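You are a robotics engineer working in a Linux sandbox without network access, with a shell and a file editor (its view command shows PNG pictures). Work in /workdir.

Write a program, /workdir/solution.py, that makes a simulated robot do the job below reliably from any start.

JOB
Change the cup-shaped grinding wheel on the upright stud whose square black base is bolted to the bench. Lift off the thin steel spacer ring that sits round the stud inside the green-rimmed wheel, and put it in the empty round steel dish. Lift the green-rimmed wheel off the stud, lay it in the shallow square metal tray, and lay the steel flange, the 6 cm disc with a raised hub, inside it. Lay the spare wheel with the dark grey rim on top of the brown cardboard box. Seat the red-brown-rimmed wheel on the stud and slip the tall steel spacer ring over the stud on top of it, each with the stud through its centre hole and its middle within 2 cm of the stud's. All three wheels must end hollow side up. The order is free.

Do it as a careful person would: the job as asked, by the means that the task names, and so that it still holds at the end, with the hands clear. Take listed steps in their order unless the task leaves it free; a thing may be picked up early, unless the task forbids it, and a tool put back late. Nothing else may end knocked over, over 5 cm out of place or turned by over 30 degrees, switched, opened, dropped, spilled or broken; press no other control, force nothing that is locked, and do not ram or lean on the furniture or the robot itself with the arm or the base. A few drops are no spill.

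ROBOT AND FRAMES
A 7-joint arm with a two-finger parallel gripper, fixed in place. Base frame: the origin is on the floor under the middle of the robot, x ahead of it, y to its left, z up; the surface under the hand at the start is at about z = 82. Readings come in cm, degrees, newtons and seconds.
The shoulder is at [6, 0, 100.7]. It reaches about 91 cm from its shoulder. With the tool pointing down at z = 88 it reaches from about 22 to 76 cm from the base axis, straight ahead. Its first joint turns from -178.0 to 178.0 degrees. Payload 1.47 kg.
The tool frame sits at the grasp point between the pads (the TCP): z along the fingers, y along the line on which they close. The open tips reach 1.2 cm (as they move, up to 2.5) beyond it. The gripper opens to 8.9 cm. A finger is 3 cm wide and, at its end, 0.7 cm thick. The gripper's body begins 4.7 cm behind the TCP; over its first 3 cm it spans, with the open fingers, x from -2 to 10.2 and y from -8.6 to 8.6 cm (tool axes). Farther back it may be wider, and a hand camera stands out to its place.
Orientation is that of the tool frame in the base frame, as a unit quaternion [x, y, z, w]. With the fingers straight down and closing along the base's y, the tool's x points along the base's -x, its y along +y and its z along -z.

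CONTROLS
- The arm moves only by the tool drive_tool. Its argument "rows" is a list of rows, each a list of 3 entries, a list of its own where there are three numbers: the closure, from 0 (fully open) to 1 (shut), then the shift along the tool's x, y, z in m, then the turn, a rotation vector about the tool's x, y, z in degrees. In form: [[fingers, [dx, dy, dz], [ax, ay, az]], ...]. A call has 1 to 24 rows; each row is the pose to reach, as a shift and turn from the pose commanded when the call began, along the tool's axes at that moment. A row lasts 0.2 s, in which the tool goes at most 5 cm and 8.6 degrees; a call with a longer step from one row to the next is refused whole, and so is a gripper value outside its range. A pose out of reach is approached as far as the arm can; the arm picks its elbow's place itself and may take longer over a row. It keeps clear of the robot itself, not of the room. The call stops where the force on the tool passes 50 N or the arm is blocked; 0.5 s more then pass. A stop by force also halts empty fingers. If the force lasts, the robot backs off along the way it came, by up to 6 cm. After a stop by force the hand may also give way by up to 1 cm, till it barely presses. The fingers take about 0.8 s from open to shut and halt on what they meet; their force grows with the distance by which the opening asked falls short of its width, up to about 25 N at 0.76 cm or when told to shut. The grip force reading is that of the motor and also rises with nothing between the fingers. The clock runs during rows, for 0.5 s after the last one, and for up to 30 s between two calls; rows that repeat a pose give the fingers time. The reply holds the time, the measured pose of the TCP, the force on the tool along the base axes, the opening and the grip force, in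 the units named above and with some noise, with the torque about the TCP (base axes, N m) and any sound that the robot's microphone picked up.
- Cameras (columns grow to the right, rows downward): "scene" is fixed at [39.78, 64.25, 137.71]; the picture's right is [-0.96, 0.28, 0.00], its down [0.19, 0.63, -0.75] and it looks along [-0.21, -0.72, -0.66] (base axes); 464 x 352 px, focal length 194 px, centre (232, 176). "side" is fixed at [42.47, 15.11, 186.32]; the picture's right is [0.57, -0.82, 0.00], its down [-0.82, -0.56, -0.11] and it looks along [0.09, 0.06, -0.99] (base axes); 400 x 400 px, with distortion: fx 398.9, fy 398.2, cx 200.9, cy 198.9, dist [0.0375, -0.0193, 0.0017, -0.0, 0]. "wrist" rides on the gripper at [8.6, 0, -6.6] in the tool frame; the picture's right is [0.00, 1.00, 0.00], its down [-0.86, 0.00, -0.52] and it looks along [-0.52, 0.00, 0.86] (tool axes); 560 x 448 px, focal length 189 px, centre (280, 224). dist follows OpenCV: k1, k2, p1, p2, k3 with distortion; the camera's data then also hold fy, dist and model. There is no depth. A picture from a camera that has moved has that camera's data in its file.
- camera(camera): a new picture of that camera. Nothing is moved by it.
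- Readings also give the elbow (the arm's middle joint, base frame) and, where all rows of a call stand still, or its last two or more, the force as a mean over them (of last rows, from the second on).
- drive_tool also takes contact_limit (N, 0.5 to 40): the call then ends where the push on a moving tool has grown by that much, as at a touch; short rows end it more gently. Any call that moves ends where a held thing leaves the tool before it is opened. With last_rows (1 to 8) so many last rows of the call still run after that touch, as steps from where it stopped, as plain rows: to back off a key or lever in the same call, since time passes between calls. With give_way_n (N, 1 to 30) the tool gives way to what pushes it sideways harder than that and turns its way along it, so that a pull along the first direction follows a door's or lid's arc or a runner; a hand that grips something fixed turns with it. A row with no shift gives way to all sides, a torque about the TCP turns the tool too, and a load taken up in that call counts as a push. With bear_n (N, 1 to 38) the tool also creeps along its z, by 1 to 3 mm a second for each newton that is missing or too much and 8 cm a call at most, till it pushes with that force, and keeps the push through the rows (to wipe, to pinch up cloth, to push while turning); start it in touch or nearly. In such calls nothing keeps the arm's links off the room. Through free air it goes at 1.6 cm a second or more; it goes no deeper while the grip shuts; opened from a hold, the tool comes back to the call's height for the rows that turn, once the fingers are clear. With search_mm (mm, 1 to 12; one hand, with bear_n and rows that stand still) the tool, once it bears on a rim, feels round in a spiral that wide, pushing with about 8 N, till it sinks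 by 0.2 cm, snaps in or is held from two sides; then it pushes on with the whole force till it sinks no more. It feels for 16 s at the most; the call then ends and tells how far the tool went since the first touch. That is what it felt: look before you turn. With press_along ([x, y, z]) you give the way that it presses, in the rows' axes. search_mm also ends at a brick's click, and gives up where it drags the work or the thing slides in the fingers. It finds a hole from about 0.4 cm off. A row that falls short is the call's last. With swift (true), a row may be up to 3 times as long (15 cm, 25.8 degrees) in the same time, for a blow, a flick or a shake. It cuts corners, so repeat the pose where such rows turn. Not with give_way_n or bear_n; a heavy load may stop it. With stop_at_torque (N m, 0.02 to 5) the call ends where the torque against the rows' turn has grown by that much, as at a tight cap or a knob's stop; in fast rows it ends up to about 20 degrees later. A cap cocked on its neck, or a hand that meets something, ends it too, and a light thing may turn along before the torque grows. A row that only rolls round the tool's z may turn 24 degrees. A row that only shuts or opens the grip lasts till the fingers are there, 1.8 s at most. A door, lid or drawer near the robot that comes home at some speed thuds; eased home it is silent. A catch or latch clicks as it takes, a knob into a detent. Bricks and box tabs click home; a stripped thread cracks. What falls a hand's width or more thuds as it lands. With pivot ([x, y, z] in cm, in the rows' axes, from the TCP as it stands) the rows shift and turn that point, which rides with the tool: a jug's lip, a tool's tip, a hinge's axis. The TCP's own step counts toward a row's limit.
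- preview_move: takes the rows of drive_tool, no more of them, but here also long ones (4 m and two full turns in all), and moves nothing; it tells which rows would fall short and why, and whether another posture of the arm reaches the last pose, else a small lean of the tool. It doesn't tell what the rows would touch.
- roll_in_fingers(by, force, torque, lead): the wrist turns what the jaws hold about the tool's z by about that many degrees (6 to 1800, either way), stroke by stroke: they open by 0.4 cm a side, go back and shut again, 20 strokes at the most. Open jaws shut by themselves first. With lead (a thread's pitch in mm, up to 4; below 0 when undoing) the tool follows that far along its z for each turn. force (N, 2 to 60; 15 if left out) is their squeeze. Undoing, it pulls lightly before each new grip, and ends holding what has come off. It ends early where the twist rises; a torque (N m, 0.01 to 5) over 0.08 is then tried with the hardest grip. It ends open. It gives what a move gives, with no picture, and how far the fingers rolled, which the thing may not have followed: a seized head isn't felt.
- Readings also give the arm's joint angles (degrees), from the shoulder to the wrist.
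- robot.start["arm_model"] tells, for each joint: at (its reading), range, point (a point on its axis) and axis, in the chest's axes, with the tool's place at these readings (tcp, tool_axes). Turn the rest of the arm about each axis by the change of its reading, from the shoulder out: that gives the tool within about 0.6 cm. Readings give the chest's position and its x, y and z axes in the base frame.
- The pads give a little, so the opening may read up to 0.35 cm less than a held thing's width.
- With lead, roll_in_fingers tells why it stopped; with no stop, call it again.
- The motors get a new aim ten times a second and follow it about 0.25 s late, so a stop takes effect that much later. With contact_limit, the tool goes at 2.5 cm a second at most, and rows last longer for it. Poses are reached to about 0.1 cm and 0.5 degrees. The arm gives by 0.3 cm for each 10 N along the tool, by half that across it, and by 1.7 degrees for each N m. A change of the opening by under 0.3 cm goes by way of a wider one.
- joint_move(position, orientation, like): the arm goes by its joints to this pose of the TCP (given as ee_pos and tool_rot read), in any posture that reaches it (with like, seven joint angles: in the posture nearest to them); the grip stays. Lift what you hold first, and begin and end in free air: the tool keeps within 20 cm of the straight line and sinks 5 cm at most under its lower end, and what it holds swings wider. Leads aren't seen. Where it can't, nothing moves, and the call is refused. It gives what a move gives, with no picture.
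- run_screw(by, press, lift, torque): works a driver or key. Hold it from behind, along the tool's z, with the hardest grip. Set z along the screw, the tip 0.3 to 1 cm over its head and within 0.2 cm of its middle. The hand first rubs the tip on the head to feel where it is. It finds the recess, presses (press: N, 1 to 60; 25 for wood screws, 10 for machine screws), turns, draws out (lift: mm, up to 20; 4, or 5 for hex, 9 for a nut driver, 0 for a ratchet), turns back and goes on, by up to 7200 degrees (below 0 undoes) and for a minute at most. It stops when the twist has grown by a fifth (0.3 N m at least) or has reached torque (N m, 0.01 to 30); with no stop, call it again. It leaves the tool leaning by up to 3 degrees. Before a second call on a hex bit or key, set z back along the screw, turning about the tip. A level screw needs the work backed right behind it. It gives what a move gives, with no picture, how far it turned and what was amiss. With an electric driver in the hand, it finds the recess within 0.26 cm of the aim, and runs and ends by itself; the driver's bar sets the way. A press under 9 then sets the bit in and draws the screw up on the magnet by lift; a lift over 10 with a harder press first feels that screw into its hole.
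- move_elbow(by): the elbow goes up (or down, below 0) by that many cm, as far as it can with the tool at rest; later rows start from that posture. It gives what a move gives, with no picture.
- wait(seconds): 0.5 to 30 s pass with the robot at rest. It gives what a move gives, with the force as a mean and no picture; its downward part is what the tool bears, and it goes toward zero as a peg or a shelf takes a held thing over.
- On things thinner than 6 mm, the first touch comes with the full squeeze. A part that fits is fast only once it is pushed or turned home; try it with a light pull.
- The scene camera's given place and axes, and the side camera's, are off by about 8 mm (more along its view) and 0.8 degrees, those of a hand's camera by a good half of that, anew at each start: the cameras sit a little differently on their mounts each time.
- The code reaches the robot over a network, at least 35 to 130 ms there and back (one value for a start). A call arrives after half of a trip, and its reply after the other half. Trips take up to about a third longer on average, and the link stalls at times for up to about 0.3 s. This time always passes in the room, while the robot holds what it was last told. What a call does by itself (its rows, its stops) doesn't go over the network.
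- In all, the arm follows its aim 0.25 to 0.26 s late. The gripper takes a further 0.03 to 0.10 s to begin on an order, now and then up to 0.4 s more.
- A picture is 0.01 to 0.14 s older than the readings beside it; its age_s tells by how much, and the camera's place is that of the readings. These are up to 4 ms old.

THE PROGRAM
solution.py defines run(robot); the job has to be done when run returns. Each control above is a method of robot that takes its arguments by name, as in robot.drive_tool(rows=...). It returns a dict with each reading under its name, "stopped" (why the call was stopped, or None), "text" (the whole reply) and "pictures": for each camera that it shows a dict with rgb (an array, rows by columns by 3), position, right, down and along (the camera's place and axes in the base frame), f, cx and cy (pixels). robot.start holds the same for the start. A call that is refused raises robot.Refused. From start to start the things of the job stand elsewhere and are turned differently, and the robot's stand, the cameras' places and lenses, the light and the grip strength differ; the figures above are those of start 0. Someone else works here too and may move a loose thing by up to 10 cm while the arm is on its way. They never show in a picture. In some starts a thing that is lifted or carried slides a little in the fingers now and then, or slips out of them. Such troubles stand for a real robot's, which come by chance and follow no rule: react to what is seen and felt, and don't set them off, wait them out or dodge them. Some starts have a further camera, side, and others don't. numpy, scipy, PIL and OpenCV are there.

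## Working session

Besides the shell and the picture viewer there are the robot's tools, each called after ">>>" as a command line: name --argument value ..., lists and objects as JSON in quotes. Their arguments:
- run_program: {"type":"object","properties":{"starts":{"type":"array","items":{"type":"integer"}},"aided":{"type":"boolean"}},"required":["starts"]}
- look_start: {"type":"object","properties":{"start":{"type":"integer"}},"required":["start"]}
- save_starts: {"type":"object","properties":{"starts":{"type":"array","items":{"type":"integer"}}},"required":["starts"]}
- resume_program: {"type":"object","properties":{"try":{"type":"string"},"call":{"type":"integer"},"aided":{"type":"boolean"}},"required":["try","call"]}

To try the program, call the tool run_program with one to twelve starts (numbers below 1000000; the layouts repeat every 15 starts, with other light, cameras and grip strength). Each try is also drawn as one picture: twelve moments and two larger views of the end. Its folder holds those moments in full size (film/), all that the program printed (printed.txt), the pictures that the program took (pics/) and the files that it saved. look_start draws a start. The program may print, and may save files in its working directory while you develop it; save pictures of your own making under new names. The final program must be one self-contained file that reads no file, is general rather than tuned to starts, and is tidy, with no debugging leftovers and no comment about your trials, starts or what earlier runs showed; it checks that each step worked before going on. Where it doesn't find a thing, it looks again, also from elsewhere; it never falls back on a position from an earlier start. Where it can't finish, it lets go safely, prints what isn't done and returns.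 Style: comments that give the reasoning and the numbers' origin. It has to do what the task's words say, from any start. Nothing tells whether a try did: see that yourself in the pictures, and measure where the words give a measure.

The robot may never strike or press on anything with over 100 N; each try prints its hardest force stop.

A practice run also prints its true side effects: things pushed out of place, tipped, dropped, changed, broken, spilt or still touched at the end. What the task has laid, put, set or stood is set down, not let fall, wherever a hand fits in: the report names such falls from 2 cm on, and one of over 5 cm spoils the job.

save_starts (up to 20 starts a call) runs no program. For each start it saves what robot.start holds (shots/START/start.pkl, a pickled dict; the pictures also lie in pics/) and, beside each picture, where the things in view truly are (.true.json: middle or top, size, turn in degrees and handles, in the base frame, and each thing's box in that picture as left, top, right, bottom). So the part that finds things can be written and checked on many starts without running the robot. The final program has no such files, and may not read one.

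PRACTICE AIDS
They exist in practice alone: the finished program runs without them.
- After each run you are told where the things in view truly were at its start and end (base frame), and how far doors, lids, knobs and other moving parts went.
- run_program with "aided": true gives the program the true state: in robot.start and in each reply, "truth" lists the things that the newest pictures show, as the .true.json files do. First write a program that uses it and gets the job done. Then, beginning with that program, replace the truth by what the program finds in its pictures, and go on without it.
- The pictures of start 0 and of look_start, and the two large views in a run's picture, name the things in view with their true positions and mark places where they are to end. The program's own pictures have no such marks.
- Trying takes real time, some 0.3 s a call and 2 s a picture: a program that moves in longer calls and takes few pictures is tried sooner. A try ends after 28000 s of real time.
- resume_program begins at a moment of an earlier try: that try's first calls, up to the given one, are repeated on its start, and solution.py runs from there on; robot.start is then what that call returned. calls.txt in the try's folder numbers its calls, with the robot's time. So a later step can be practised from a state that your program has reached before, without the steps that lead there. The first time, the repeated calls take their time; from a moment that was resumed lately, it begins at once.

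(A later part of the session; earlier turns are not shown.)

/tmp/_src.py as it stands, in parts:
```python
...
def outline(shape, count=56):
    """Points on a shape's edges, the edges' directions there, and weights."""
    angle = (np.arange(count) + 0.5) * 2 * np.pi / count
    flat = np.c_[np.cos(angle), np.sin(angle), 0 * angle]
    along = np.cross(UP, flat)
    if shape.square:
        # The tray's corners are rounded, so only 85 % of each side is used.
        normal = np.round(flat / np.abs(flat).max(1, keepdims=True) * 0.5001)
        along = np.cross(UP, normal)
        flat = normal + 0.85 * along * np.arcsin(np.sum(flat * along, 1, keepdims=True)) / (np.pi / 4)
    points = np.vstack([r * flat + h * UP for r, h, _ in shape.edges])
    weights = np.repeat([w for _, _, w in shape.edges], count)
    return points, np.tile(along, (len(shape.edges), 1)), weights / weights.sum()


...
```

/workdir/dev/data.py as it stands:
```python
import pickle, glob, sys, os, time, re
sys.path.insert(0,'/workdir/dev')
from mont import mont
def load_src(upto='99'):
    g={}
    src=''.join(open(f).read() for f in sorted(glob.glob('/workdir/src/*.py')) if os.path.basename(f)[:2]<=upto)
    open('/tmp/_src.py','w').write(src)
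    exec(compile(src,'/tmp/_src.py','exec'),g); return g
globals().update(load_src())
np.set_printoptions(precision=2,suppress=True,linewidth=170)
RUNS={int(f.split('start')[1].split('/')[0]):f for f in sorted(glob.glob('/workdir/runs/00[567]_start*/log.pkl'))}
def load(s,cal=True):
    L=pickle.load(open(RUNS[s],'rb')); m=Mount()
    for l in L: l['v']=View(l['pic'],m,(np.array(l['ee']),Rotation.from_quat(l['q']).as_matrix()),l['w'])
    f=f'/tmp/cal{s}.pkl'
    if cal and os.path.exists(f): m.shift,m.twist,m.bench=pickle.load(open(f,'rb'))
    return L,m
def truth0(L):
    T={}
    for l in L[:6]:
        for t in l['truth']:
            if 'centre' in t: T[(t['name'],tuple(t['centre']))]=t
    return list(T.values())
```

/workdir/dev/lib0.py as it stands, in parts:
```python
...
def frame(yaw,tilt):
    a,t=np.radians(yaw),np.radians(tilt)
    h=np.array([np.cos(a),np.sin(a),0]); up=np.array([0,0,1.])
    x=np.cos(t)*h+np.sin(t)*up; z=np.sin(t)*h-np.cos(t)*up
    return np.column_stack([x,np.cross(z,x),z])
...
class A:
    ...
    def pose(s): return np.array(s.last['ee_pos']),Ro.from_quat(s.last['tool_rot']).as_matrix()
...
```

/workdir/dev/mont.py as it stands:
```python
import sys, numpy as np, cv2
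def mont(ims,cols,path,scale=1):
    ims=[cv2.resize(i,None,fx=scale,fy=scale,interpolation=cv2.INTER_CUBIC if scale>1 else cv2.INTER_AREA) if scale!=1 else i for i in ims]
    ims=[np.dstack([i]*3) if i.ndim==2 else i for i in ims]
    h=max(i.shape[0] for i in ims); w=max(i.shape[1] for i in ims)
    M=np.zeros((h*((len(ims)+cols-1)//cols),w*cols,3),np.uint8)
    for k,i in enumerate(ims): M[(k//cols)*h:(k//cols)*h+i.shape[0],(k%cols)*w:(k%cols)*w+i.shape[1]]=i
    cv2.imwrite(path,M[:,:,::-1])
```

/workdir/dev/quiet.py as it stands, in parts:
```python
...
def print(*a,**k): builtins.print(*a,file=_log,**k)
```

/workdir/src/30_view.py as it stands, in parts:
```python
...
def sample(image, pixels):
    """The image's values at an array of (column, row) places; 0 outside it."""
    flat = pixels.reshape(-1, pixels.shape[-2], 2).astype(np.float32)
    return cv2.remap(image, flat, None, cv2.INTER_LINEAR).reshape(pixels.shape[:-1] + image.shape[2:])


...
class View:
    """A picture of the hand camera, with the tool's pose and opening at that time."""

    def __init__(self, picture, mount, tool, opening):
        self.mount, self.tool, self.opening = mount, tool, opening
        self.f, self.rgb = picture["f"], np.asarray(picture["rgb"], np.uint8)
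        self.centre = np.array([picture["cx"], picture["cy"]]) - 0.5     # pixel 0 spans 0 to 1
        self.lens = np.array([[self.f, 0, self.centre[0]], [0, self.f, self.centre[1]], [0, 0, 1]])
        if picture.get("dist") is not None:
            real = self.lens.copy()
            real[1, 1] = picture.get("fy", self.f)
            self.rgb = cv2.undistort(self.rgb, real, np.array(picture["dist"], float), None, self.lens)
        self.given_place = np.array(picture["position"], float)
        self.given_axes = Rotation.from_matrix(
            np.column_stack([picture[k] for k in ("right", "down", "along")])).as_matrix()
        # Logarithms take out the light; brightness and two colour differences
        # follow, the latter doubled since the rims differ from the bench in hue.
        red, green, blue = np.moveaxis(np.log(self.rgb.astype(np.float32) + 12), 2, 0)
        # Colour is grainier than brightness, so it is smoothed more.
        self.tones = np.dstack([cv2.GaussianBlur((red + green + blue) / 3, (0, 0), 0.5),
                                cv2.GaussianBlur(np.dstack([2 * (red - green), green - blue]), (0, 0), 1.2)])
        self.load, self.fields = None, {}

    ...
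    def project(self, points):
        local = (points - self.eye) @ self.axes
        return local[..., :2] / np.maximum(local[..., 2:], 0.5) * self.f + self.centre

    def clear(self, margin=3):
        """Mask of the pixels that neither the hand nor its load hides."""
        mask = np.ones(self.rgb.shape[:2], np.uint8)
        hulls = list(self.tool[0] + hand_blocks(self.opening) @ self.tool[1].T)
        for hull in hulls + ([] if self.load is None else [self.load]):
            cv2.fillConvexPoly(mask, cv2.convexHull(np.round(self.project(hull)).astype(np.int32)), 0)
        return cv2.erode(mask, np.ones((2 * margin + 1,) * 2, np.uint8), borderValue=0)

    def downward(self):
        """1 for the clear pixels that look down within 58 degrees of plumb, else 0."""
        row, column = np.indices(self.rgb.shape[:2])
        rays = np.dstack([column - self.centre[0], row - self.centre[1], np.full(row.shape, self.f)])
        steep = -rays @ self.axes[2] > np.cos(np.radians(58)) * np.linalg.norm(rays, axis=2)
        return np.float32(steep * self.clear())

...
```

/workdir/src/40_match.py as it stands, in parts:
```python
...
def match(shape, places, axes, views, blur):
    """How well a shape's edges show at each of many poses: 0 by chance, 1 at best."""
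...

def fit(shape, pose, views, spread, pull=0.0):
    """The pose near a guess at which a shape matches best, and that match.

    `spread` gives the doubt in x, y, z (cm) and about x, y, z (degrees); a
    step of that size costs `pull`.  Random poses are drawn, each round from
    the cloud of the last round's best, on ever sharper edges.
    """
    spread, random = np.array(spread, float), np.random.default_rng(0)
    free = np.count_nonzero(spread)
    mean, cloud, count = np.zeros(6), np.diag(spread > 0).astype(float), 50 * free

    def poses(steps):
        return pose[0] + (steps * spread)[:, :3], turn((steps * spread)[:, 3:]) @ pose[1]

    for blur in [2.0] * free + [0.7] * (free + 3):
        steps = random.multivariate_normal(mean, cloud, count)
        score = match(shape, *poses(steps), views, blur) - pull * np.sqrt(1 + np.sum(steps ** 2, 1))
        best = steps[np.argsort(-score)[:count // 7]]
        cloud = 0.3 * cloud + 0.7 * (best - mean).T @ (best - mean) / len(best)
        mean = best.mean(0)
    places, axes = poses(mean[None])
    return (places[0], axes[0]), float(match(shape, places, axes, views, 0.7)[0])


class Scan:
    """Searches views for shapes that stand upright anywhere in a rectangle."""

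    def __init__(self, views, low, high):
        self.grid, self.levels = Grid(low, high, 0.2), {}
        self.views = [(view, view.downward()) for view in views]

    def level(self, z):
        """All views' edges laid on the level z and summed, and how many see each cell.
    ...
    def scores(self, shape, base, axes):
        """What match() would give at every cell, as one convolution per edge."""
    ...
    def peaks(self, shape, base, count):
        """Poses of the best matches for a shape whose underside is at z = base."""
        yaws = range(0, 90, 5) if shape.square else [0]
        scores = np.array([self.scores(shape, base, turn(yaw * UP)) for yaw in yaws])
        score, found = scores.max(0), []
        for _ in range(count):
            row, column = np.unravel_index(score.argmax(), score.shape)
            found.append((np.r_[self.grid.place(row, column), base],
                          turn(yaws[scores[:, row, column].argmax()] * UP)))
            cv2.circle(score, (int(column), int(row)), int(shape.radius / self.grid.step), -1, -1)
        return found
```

```bash
cd /workdir/src; cat > 00_head.py <<'E'
"""Change the cup wheel on the stud and put the other parts away.

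Only the hand camera is used.  The program surveys the bench, calibrates the
camera on the bench's own texture, and finds the parts by their circles and
squares.  Each part is then looked at closely, gripped, measured in the
fingers, set down by touch, and checked in a new picture.

Units are cm, degrees and newtons, in the base frame unless said otherwise.
A thing's own origin is the middle of its underside, its z axis points up.
"""
import copy
import itertools
from collections import namedtuple

import cv2
import numpy as np
from scipy.optimize import least_squares
from scipy.signal import fftconvolve
from scipy.spatial.transform import Rotation

UP = np.array([0.0, 0.0, 1.0])
SHOULDER = np.array([6.0, 0.0, 100.7])      # from the robot's description
BENCH_GUESS = 82.0                          # likewise; the survey measures it


class Setback(Exception):
    """A step went wrong in a way that a fresh attempt may put right."""


# -------------------------------------------------------------------- poses

class Pose(namedtuple("Pose", "place axes")):
    """A position and a rotation matrix; a @ b is the pose b given in the frame a."""

    def __matmul__(self, other):
        return Pose(self.carry(other.place), self.axes @ other.axes)

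    def carry(self, points):
        return self.place + points @ self.axes.T

    def inverse(self):
        return Pose(-self.place @ self.axes, self.axes.T)

    def moved(self, shift):
        return Pose(self.place + shift, self.axes)


def turn(vector):
    """Rotation matrix for a rotation vector in degrees."""
    return Rotation.from_rotvec(vector, degrees=True).as_matrix()


def turn_vector(axes):
    return Rotation.from_matrix(axes).as_rotvec(degrees=True)


def lean(axes):
    """The rotation vector that tips the vertical onto these axes' z."""
    hinge = np.cross(UP, axes[:, 2])
    return hinge / (np.linalg.norm(hinge) + 1e-9) * np.degrees(np.arccos(min(axes[2, 2], 1)))


def wrap(angle):
    return (angle + 180) % 360 - 180


def azimuth(place):
    """The bearing of a place as seen from the shoulder."""
    return np.degrees(np.arctan2(*(place - SHOULDER)[1::-1]))


def apart(a, b):
    """The level distance between two places."""
    return np.linalg.norm((a - b)[..., :2], axis=-1)
E
cat > 10_shapes.py <<'E'


# ---------------------------------------------------------------- the parts

class Shape(namedtuple("Shape", "kind edges bands floor least")):
    """A round or square thing; for a square one, "radius" is half a side.

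    The sizes were measured in calibrated close-ups.
    kind:  shapes of one kind can be mistaken for each other
    edges: its sharp level edges, as (radius, height, weight in the match)
    bands: its top view from the outside in, as (radius, height)
    floor: the height at which something put in or on it rests
    least: the lowest match() that counts as seeing it; about three quarters of
           the usual value, and above what other things on a bench reach
    """

    @property
    def radius(self):
        return self.bands[0][0]

    @property
    def height(self):
        return max(height for _, height in self.bands)

    @property
    def square(self):
        return self.kind == "square"


WHEEL = Shape("cup", [(5.0, 3.3, 1), (4.2, 3.3, 1), (1.07, 0.85, 0.7)], [(5.05, 3.3), (4.1, 0.9)], 0.9, 0.46)
DISH = Shape("cup", [(5.5, 4.15, 0.7), (5.08, 3.9, 1), (4.5, 1.1, 1)], [(5.5, 4.2), (4.7, 1.4)], 1.4, 0.38)
FLANGE = Shape("ring", [(3.0, 0.62, 1), (1.92, 1.6, 0.6), (1.06, 1.6, 1)], [(3.0, 0.62), (1.95, 1.6)], 1.6, 0.48)
TALL_RING = Shape("ring", [(1.79, 2.0, 1), (1.07, 2.0, 1)], [(1.8, 2.0)], 2.0, 0.44)
THIN_RING = Shape("ring", [(1.79, 0.8, 1), (1.07, 0.8, 1)], [(1.8, 0.8)], 0.8, 0.36)
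TRAY = Shape("square", [(6.38, 1.5, 1), (5.94, 0.7, 1)], [(6.5, 1.8), (5.95, 0.35)], 0.35, 0.5)
BOX = Shape("square", [(5.73, 4.5, 1)], [(5.75, 4.5)], 4.5, 0.55)
STUD = Shape("stud", [(2.74, 4.0, 1), (0.88, 6.75, 1)], [(7.3, 1.8), (3.2, 4.0), (1.0, 6.8)], 4.0, 0.45)

# A colour patch: radius and height of a line round the thing, and how its two
# colour tones (see View) differ from the bench's.
Colour = namedtuple("Colour", "radius height tones")
GREEN_RIM = Colour(4.6, 3.3, (-0.14, 0.12))
RED_RIM = Colour(4.6, 3.3, (0.43, 0.11))
GREY_RIM = Colour(4.6, 3.3, (0.02, -0.03))
CARDBOARD = Colour(5.3, 4.5, (0.45, 0.35))

# How a part is held.  width: the fingers' opening on it; low: the lowest corner
# of the fingers over its underside; ahead, aside: the fingers' middle from its
# axis; feel: whether that height is found by touch.  A wheel is wider than the
# hand opens, so its wall is pinched.  The flange and the thin ring offer under
# 1 cm of wall: the tips go right down, with their lower corner toward the middle.
Grip = namedtuple("Grip", "width opening low ahead aside feel")
BY_WALL = Grip(1.15, 3.0, 1.25, 0.0, 4.45, False)
BY_HUB = Grip(3.8, 4.8, 0.62, 0.5, 0.0, True)
ROUND_THIN = Grip(3.55, 4.6, 0.0, 0.4, 0.0, True)
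ROUND_TALL = Grip(3.55, 5.0, 0.4, 0.0, 0.0, False)


def outline(shape, count=56):
    """Points on a shape's edges, the edges' directions there, and weights."""
    angle = (np.arange(count) + 0.5) * 2 * np.pi / count
    flat = np.c_[np.cos(angle), np.sin(angle), 0 * angle]
    along = np.cross(UP, flat)
    if shape.square:
        # The tray's corners are rounded, so only 85 % of each side is used.
        normal = np.round(flat / np.abs(flat).max(1, keepdims=True) * 0.5001)
        along = np.cross(UP, normal)
        flat = normal + 0.85 * along * np.arcsin(np.sum(flat * along, 1, keepdims=True)) / (np.pi / 4)
    points = np.vstack([r * flat + h * UP for r, h, _ in shape.edges])
    weights = np.repeat([w for _, _, w in shape.edges], count)
    return points, np.tile(along, (len(shape.edges), 1)), weights / weights.sum()


def rings(shape, *levels):
    """Points on lines round a shape, each given as (radius, height)."""
    return outline(shape._replace(edges=[(radius, height, 1) for radius, height in levels]), 32)[0]


class Thing:
    """One of the job's things, and where it was last seen."""

    def __init__(self, name, shape, colour=None, grip=None):
        self.name, self.shape, self.colour, self.grip = name, shape, colour, grip
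        self.pose = None
        self.blocked = []       # bearings from which the fingers failed to get at it

    @property
    def place(self):
        return self.pose.place

    def hull(self):
        """Points that enclose it, in its own frame."""
        return rings(self.shape, (self.shape.radius, 0), *self.shape.bands)

    def radial(self, points):
        """How far out points are, measured as its radius is."""
        local = np.abs(self.pose.inverse().carry(points)[..., :2])
        return local.max(-1) if self.shape.square else np.linalg.norm(local, axis=-1)
E
cat > 20_hand.py <<'E'


# ------------------------------------------------------------- hand and arm

FULL_OPENING = 8.88
CAMERA = np.array([8.6, 0.0, -6.6])         # in the tool frame, as described


def facing(heading, tilt):
    """Tool axes with the camera toward a bearing and the fingers tilted that way."""
    return turn(heading * UP) @ turn([0, -tilt, 0]) @ np.diag([1.0, -1.0, -1.0])


def tip_reach(opening):
    """How far the fingertips stand beyond the TCP.

    The fingers swing on 5.5 cm links; this fits touches of the bench at five
    openings (1.25 cm when open, 2.5 cm when nearly shut) within 0.05 cm.
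    """
    return np.sqrt(5.5 ** 2 - (opening / 2 - 0.89) ** 2) - 2.97


def hand_blocks(opening):
    """Fingers, links and palm as blocks of eight corners, in the tool frame.

    They are drawn to cover the hand in its own camera's pictures.
    """
    tip, half = tip_reach(opening), opening / 2
    blocks = []
    for side in (-1, 1):
        # Each block: half width along x, then (y from, y to, z) at both ends.
        for width, *ends in (
                (1.5, (half, half + 0.7, tip), (half, half + 0.75, tip - 2.0)),
                (1.6, (half, half + 1.25, tip - 2.0), (half, half + 1.4, tip - 4.2)),
                (1.7, (half + 0.3, half + 1.7, tip - 4.0), (half, half + 3.0, tip - 6.4)),
                (2.0, (half, half + 3.9, tip - 6.4), (0, 6.0, -6.5)),
                (3.5, (0, 3.4, -4.7), (0, 4.9, -7.0))):
            blocks.append([(x, side * y, z) for *ys, z in ends for y in ys for x in (-width, width)])
    return np.array(blocks)


def hand_points(opening):
    """Points all over the hand and under its camera, for judging clearance."""
    blocks = hand_blocks(opening)
    halfway = (blocks[:, :, None] + blocks[:, None]) / 2
    camera = [(x, y, -4.7) for x in (5, 7.5, 10.2) for y in (-4.5, -1.5, 1.5, 4.5)]
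    return np.unique(np.vstack([halfway.reshape(-1, 3), camera]), axis=0)


def overreach(tool):
    """By how much a tool pose is beyond the arm's easy reach; 0 within it.

    From the arm's model: the wrist lies 24.7 cm behind the TCP and 7.6 cm off
    the tool's axis, and can be 12.4 to 64.9 cm from the shoulder.  The hand
    also has to keep 17 cm from the arm's own column.
    """
    way = tool.axes.T @ (tool.place - SHOULDER) - 24.7 * UP
    span = np.hypot(way[2], np.hypot(*way[:2]) - 7.6)
    return max(span - 63.2, 17 - span, 17 - apart(tool.place, SHOULDER), 0)


class Arm:
    """Moves the tool, and notices when the fingers have lost what they held."""

    def __init__(self, robot):
        self.robot, self.closure, self.held_width = robot, 0.0, 0.0
        self.read(robot.start)

    def read(self, reply):
        self.pose = Pose(np.array(reply["ee_pos"]), Rotation.from_quat(reply["tool_rot"]).as_matrix())
        self.opening, self.stopped = reply["grip_width"], reply["stopped"]
        self.elbow, self.roll = reply["elbow"][2], reply["joint angles"][6]
        if self.opening < 0.6 * self.held_width - 0.1:
            self.held_width = 0.0
            raise Setback("it slipped out of the fingers")

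    def drive(self, poses, **options):
        """Go through poses, one a row.  False if something stopped the move."""
        for first in range(0, len(poses), 24):
            steps = [self.pose.inverse() @ pose for pose in poses[first:first + 24]]
            self.read(self.robot.drive_tool(
                rows=[[self.closure, (s.place / 100).tolist(), turn_vector(s.axes).tolist()] for s in steps],
                **options))
            if self.stopped:
                if self.held_width and "left the tool" in self.stopped:
                    self.read(self.robot.wait(seconds=1))       # lets empty fingers shut
                return False
        return True

    def line(self, target, step, **options):
        """Go straight to a pose, `step` cm a row."""
        start = self.pose
        shift, twist = target.place - start.place, turn_vector(target.axes @ start.axes.T)
        count = int(max(np.linalg.norm(shift) / step, np.linalg.norm(twist) / 5)) + 1
        return self.drive([Pose(start.place + t * shift, turn(t * twist) @ start.axes)
                           for t in np.arange(1, count + 1) / count], **options)

    def settle(self, target):
        """Take out the millimetre or two by which a move falls short."""
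        for _ in range(4):
            if np.linalg.norm(target.place - self.pose.place) > 0.05:
                self.line(target, 0.5)

    def feel(self, target):
        """Creep toward a pose; True if something was touched on the way.

        At 1 cm/s the arm's 0.25 s lag and its stiffness add 8 N at the most.
        """
        return not self.line(target, 0.2, contact_limit=3)

    def open_to(self, opening):
        self.closure = float(np.clip(1 - opening / FULL_OPENING, 0, 1))
        self.drive([self.pose])

    def arcs(self, target):
        """Level-going ways to a pose: the straight one, and ones that bow to either side.

        The hand turns by way of "camera outward", where the last joint is in
        the middle of its range.
        """
        start = self.pose
        first, last = (np.degrees(np.arctan2(p.axes[0, 1], -p.axes[1, 1])) for p in (start, target))
        first = azimuth(start.place) - self.roll + wrap(first - azimuth(start.place) + self.roll)
        last = azimuth(target.place) + wrap(last - azimuth(target.place))
        tipping = turn_vector(turn(-last * UP) @ target.axes @ start.axes.T @ turn(first * UP))
        shift = target.place - start.place
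        for bow in (0, 0.15, -0.15, 0.3, -0.3, 0.45, -0.45):
            # 3.3 cm and 6 degrees a row at the most: well within a row's limits.
            count = int(max(np.linalg.norm(shift) * np.hypot(1, 4 * bow) / 3.3,
                            np.hypot(last - first, np.linalg.norm(tipping)) / 6)) + 1
            yield [Pose(start.place + t * shift + 4 * t * (1 - t) * bow * np.cross(UP, shift),
                        turn((first + t * (last - first)) * UP) @ turn(t * tipping) @ turn(-first * UP) @ start.axes)
                   for t in np.arange(1, count + 1) / count]

    def raise_elbow(self):
        """The elbow creeps sideways and down over many moves; keep it well over the bench."""
        if self.elbow < SHOULDER[2] + 17:
            self.read(self.robot.move_elbow(by=30))
E
python - <<'E'
p='/workdir/src/30_view.py'; s=open(p).read()
s=s.replace("self.load, self.fields = None, {}","self.hulls, self.fields = list(tool.carry(hand_blocks(opening))), {}")
s=s.replace("self.mount, self.tool, self.opening = mount, tool, opening","self.mount, self.tool = mount, tool")
a=s.index('    def clear(self'); b=s.index('    def downward')
s=s[:a]+'''    def without(self, hulls):
        """The same view, with what lies behind these point clouds left out."""
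        view = copy.copy(self)
        view.hulls, view.fields = self.hulls + hulls, {}
        return view

    def clear(self):
        """Mask of the pixels that nothing known hides, with a margin of 3."""
        mask = np.ones(self.rgb.shape[:2], np.uint8)
        for hull in self.hulls:
            cv2.fillConvexPoly(mask, cv2.convexHull(np.round(self.project(hull)).astype(np.int32)), 0)
        return cv2.erode(mask, np.ones((7, 7), np.uint8), borderValue=0)

'''+s[b:]
s=s.replace('''"""A picture of the hand camera, with the tool's pose and opening at that time."""''','''"""A picture of the hand camera, and the tool's pose at that time."""''')
open(p,'w').write(s)

p='/workdir/src/40_match.py'; s=open(p).read()
a=s.index('def fit('); b=s.index('class Scan')
s=s[:a]+'''def fit(shape, guess, views, spread, pull=0.0):
    """The pose near a guess at which a shape matches best, and that match.

    `spread` is the doubt along and about the shape's own x, y and z; a step of
    that size costs `pull`.  Random poses are drawn, each round from the cloud
    of the last round's best, first on blurred edges and then on sharp ones.
    """
    spread, random = np.array(spread, float), np.random.default_rng(0)
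    free = np.count_nonzero(spread)
    mean, cloud, count = np.zeros(6), np.diag(spread > 0).astype(float), 50 * free

    def poses(steps):
        return guess.carry((steps * spread)[:, :3]), guess.axes @ turn((steps * spread)[:, 3:])

    for blur in [2.0] * free + [0.7] * (free + 3):
        steps = random.multivariate_normal(mean, cloud, count)
        score = match(shape, *poses(steps), views, blur) - pull * np.sqrt(1 + np.sum(steps ** 2, 1))
        best = steps[np.argsort(-score)[:count // 7]]
        cloud = 0.3 * cloud + 0.7 * (best - mean).T @ (best - mean) / len(best)
        mean = best.mean(0)
    places, axes = poses(mean[None])
    return Pose(places[0], axes[0]), match(shape, places, axes, views, 0.7)[0]


def shows_colour(thing, pose, views):
    """Whether a third or more of a thing's colour patch looks right."""
    if thing.colour is None:
        return True
    points, errors = pose.carry(rings(thing.shape, thing.colour[:2])), []
    for view in views:
        pixels, clear = view.project(points)[None], view.clear()
        # Most of any picture is grey bench, so its median takes out the colour cast.
        tones = sample(view.tones, pixels) - np.median(view.tones[clear > 0], 0)
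        errors += list(np.linalg.norm(tones[sample(clear, pixels) > 0][:, 1:] - thing.colour.tones, axis=1))
    allowed = 0.06 + 0.25 * np.linalg.norm(thing.colour.tones)
    return len(errors) > 0 and np.percentile(errors, 33) < allowed


'''+s[b:]
s=s.replace("""            found.append((np.r_[self.grid.place(row, column), base],
                          turn(yaws[scores[:, row, column].argmax()] * UP)))""","""            found.append(Pose(np.r_[self.grid.place(row, column), base],
                              turn(yaws[scores[:, row, column].argmax()] * UP)))""")
open(p,'w').write(s)
p='/workdir/dev/data.py'; s=open(p).read()
s=s.replace("m,(np.array(l['ee']),Rotation","m,Pose(np.array(l['ee']),Rotation")
open(p,'w').write(s)
E
cd ../dev; cat > t5.py <<'E'
from data import *
for s in map(int,sys.argv[1:]):
    L,m=load(s); T=truth0(L); c=[t for t in T if t['name']=='wheel box'][0]['centre']; o=[]
    for V in ([l['v'] for l in L[:6]],[l['v'] for l in L if l['tag']==('dest','grey')]):
        p=Scan(V,np.array(c[:2])-12,np.array(c[:2])+12).peaks(BOX,m.bench,1)[0]; pts=p.carry(rings(BOX,(5.3,4.5)))
        for v in V:
            px=v.project(pts)[None]; t=(sample(v.tones,px)-np.median(v.tones[v.clear()>0],0))[sample(v.clear(),px)>0]
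            if len(t)>10: o.append(np.median(t,0)[1:])
    print(s,*o)
E
python t5.py 0 3 8 9 12 14
```

```text
Traceback (most recent call last):
  File "/workdir/dev/t5.py", line 5, in <module>
    p=Scan(V,np.array(c[:2])-12,np.array(c[:2])+12).peaks(BOX,m.bench,1)[0]; pts=p.carry(rings(BOX,(5.3,4.5)))
      ~~~~~~~~~~~~~~~~~~~~~~~~~~~~~~~~~~~~~~~~~~~~~~~~~~~^^^^^^^^^^^^^^^
  File "/tmp/_src.py", line 576, in peaks
    scores = np.array([self.scores(shape, base, turn(yaw * UP)) for yaw in yaws])
                       ~~~~~~~~~~~^^^^^^^^^^^^^^^^^^^^^^^^^^^^^
  File "/tmp/_src.py", line 567, in scores
    field, count = self.level(base + height)
                   ~~~~~~~~~~^^^^^^^^^^^^^^^
  File "/tmp/_src.py", line 556, in level
    self.levels[z] = cv2.GaussianBlur(field, (0, 0), 0.7) @ np.complex64([1, 1j]), count
                     ~~~~~~~~~~~~~~~~~~~~~~~~~~~~~~~~~~~~~^~~~~~~~~~~~~~~~~~~~~~~
ValueError: matmul: Input operand 1 has a mismatch in its core dimension 0, with gufunc signature (n?,k),(k,m?)->(n?,m?) (size 2 is different from 1)
```

```bash
cd /workdir/dev; sed -i 's/^        p=Scan/        if not V: continue\n        p=Scan/' t5.py; python t5.py 0 3 8 9 12 14
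```

```text
0 [0.46 0.32] [0.46 0.33] [0.46 0.32] [0.45 0.31]
3 [0.44 0.3 ] [0.43 0.29] [0.46 0.31] [0.45 0.31] [0.46 0.33]
8 [0.45 0.31] [0.45 0.31] [0.44 0.29] [0.43 0.28] [0.43 0.29] [0.47 0.33]
9 [0.45 0.31] [0.45 0.31] [0.45 0.3 ] [0.46 0.32] [0.43 0.29] [0.43 0.29] [0.47 0.32]
12 [0.46 0.32] [0.46 0.32] [0.46 0.32] [0.45 0.32] [0.45 0.32] [0.49 0.32]
14 [0.48 0.31] [0.46 0.32] [0.45 0.31] [0.45 0.31] [0.44 0.32] [0.49 0.32]
```

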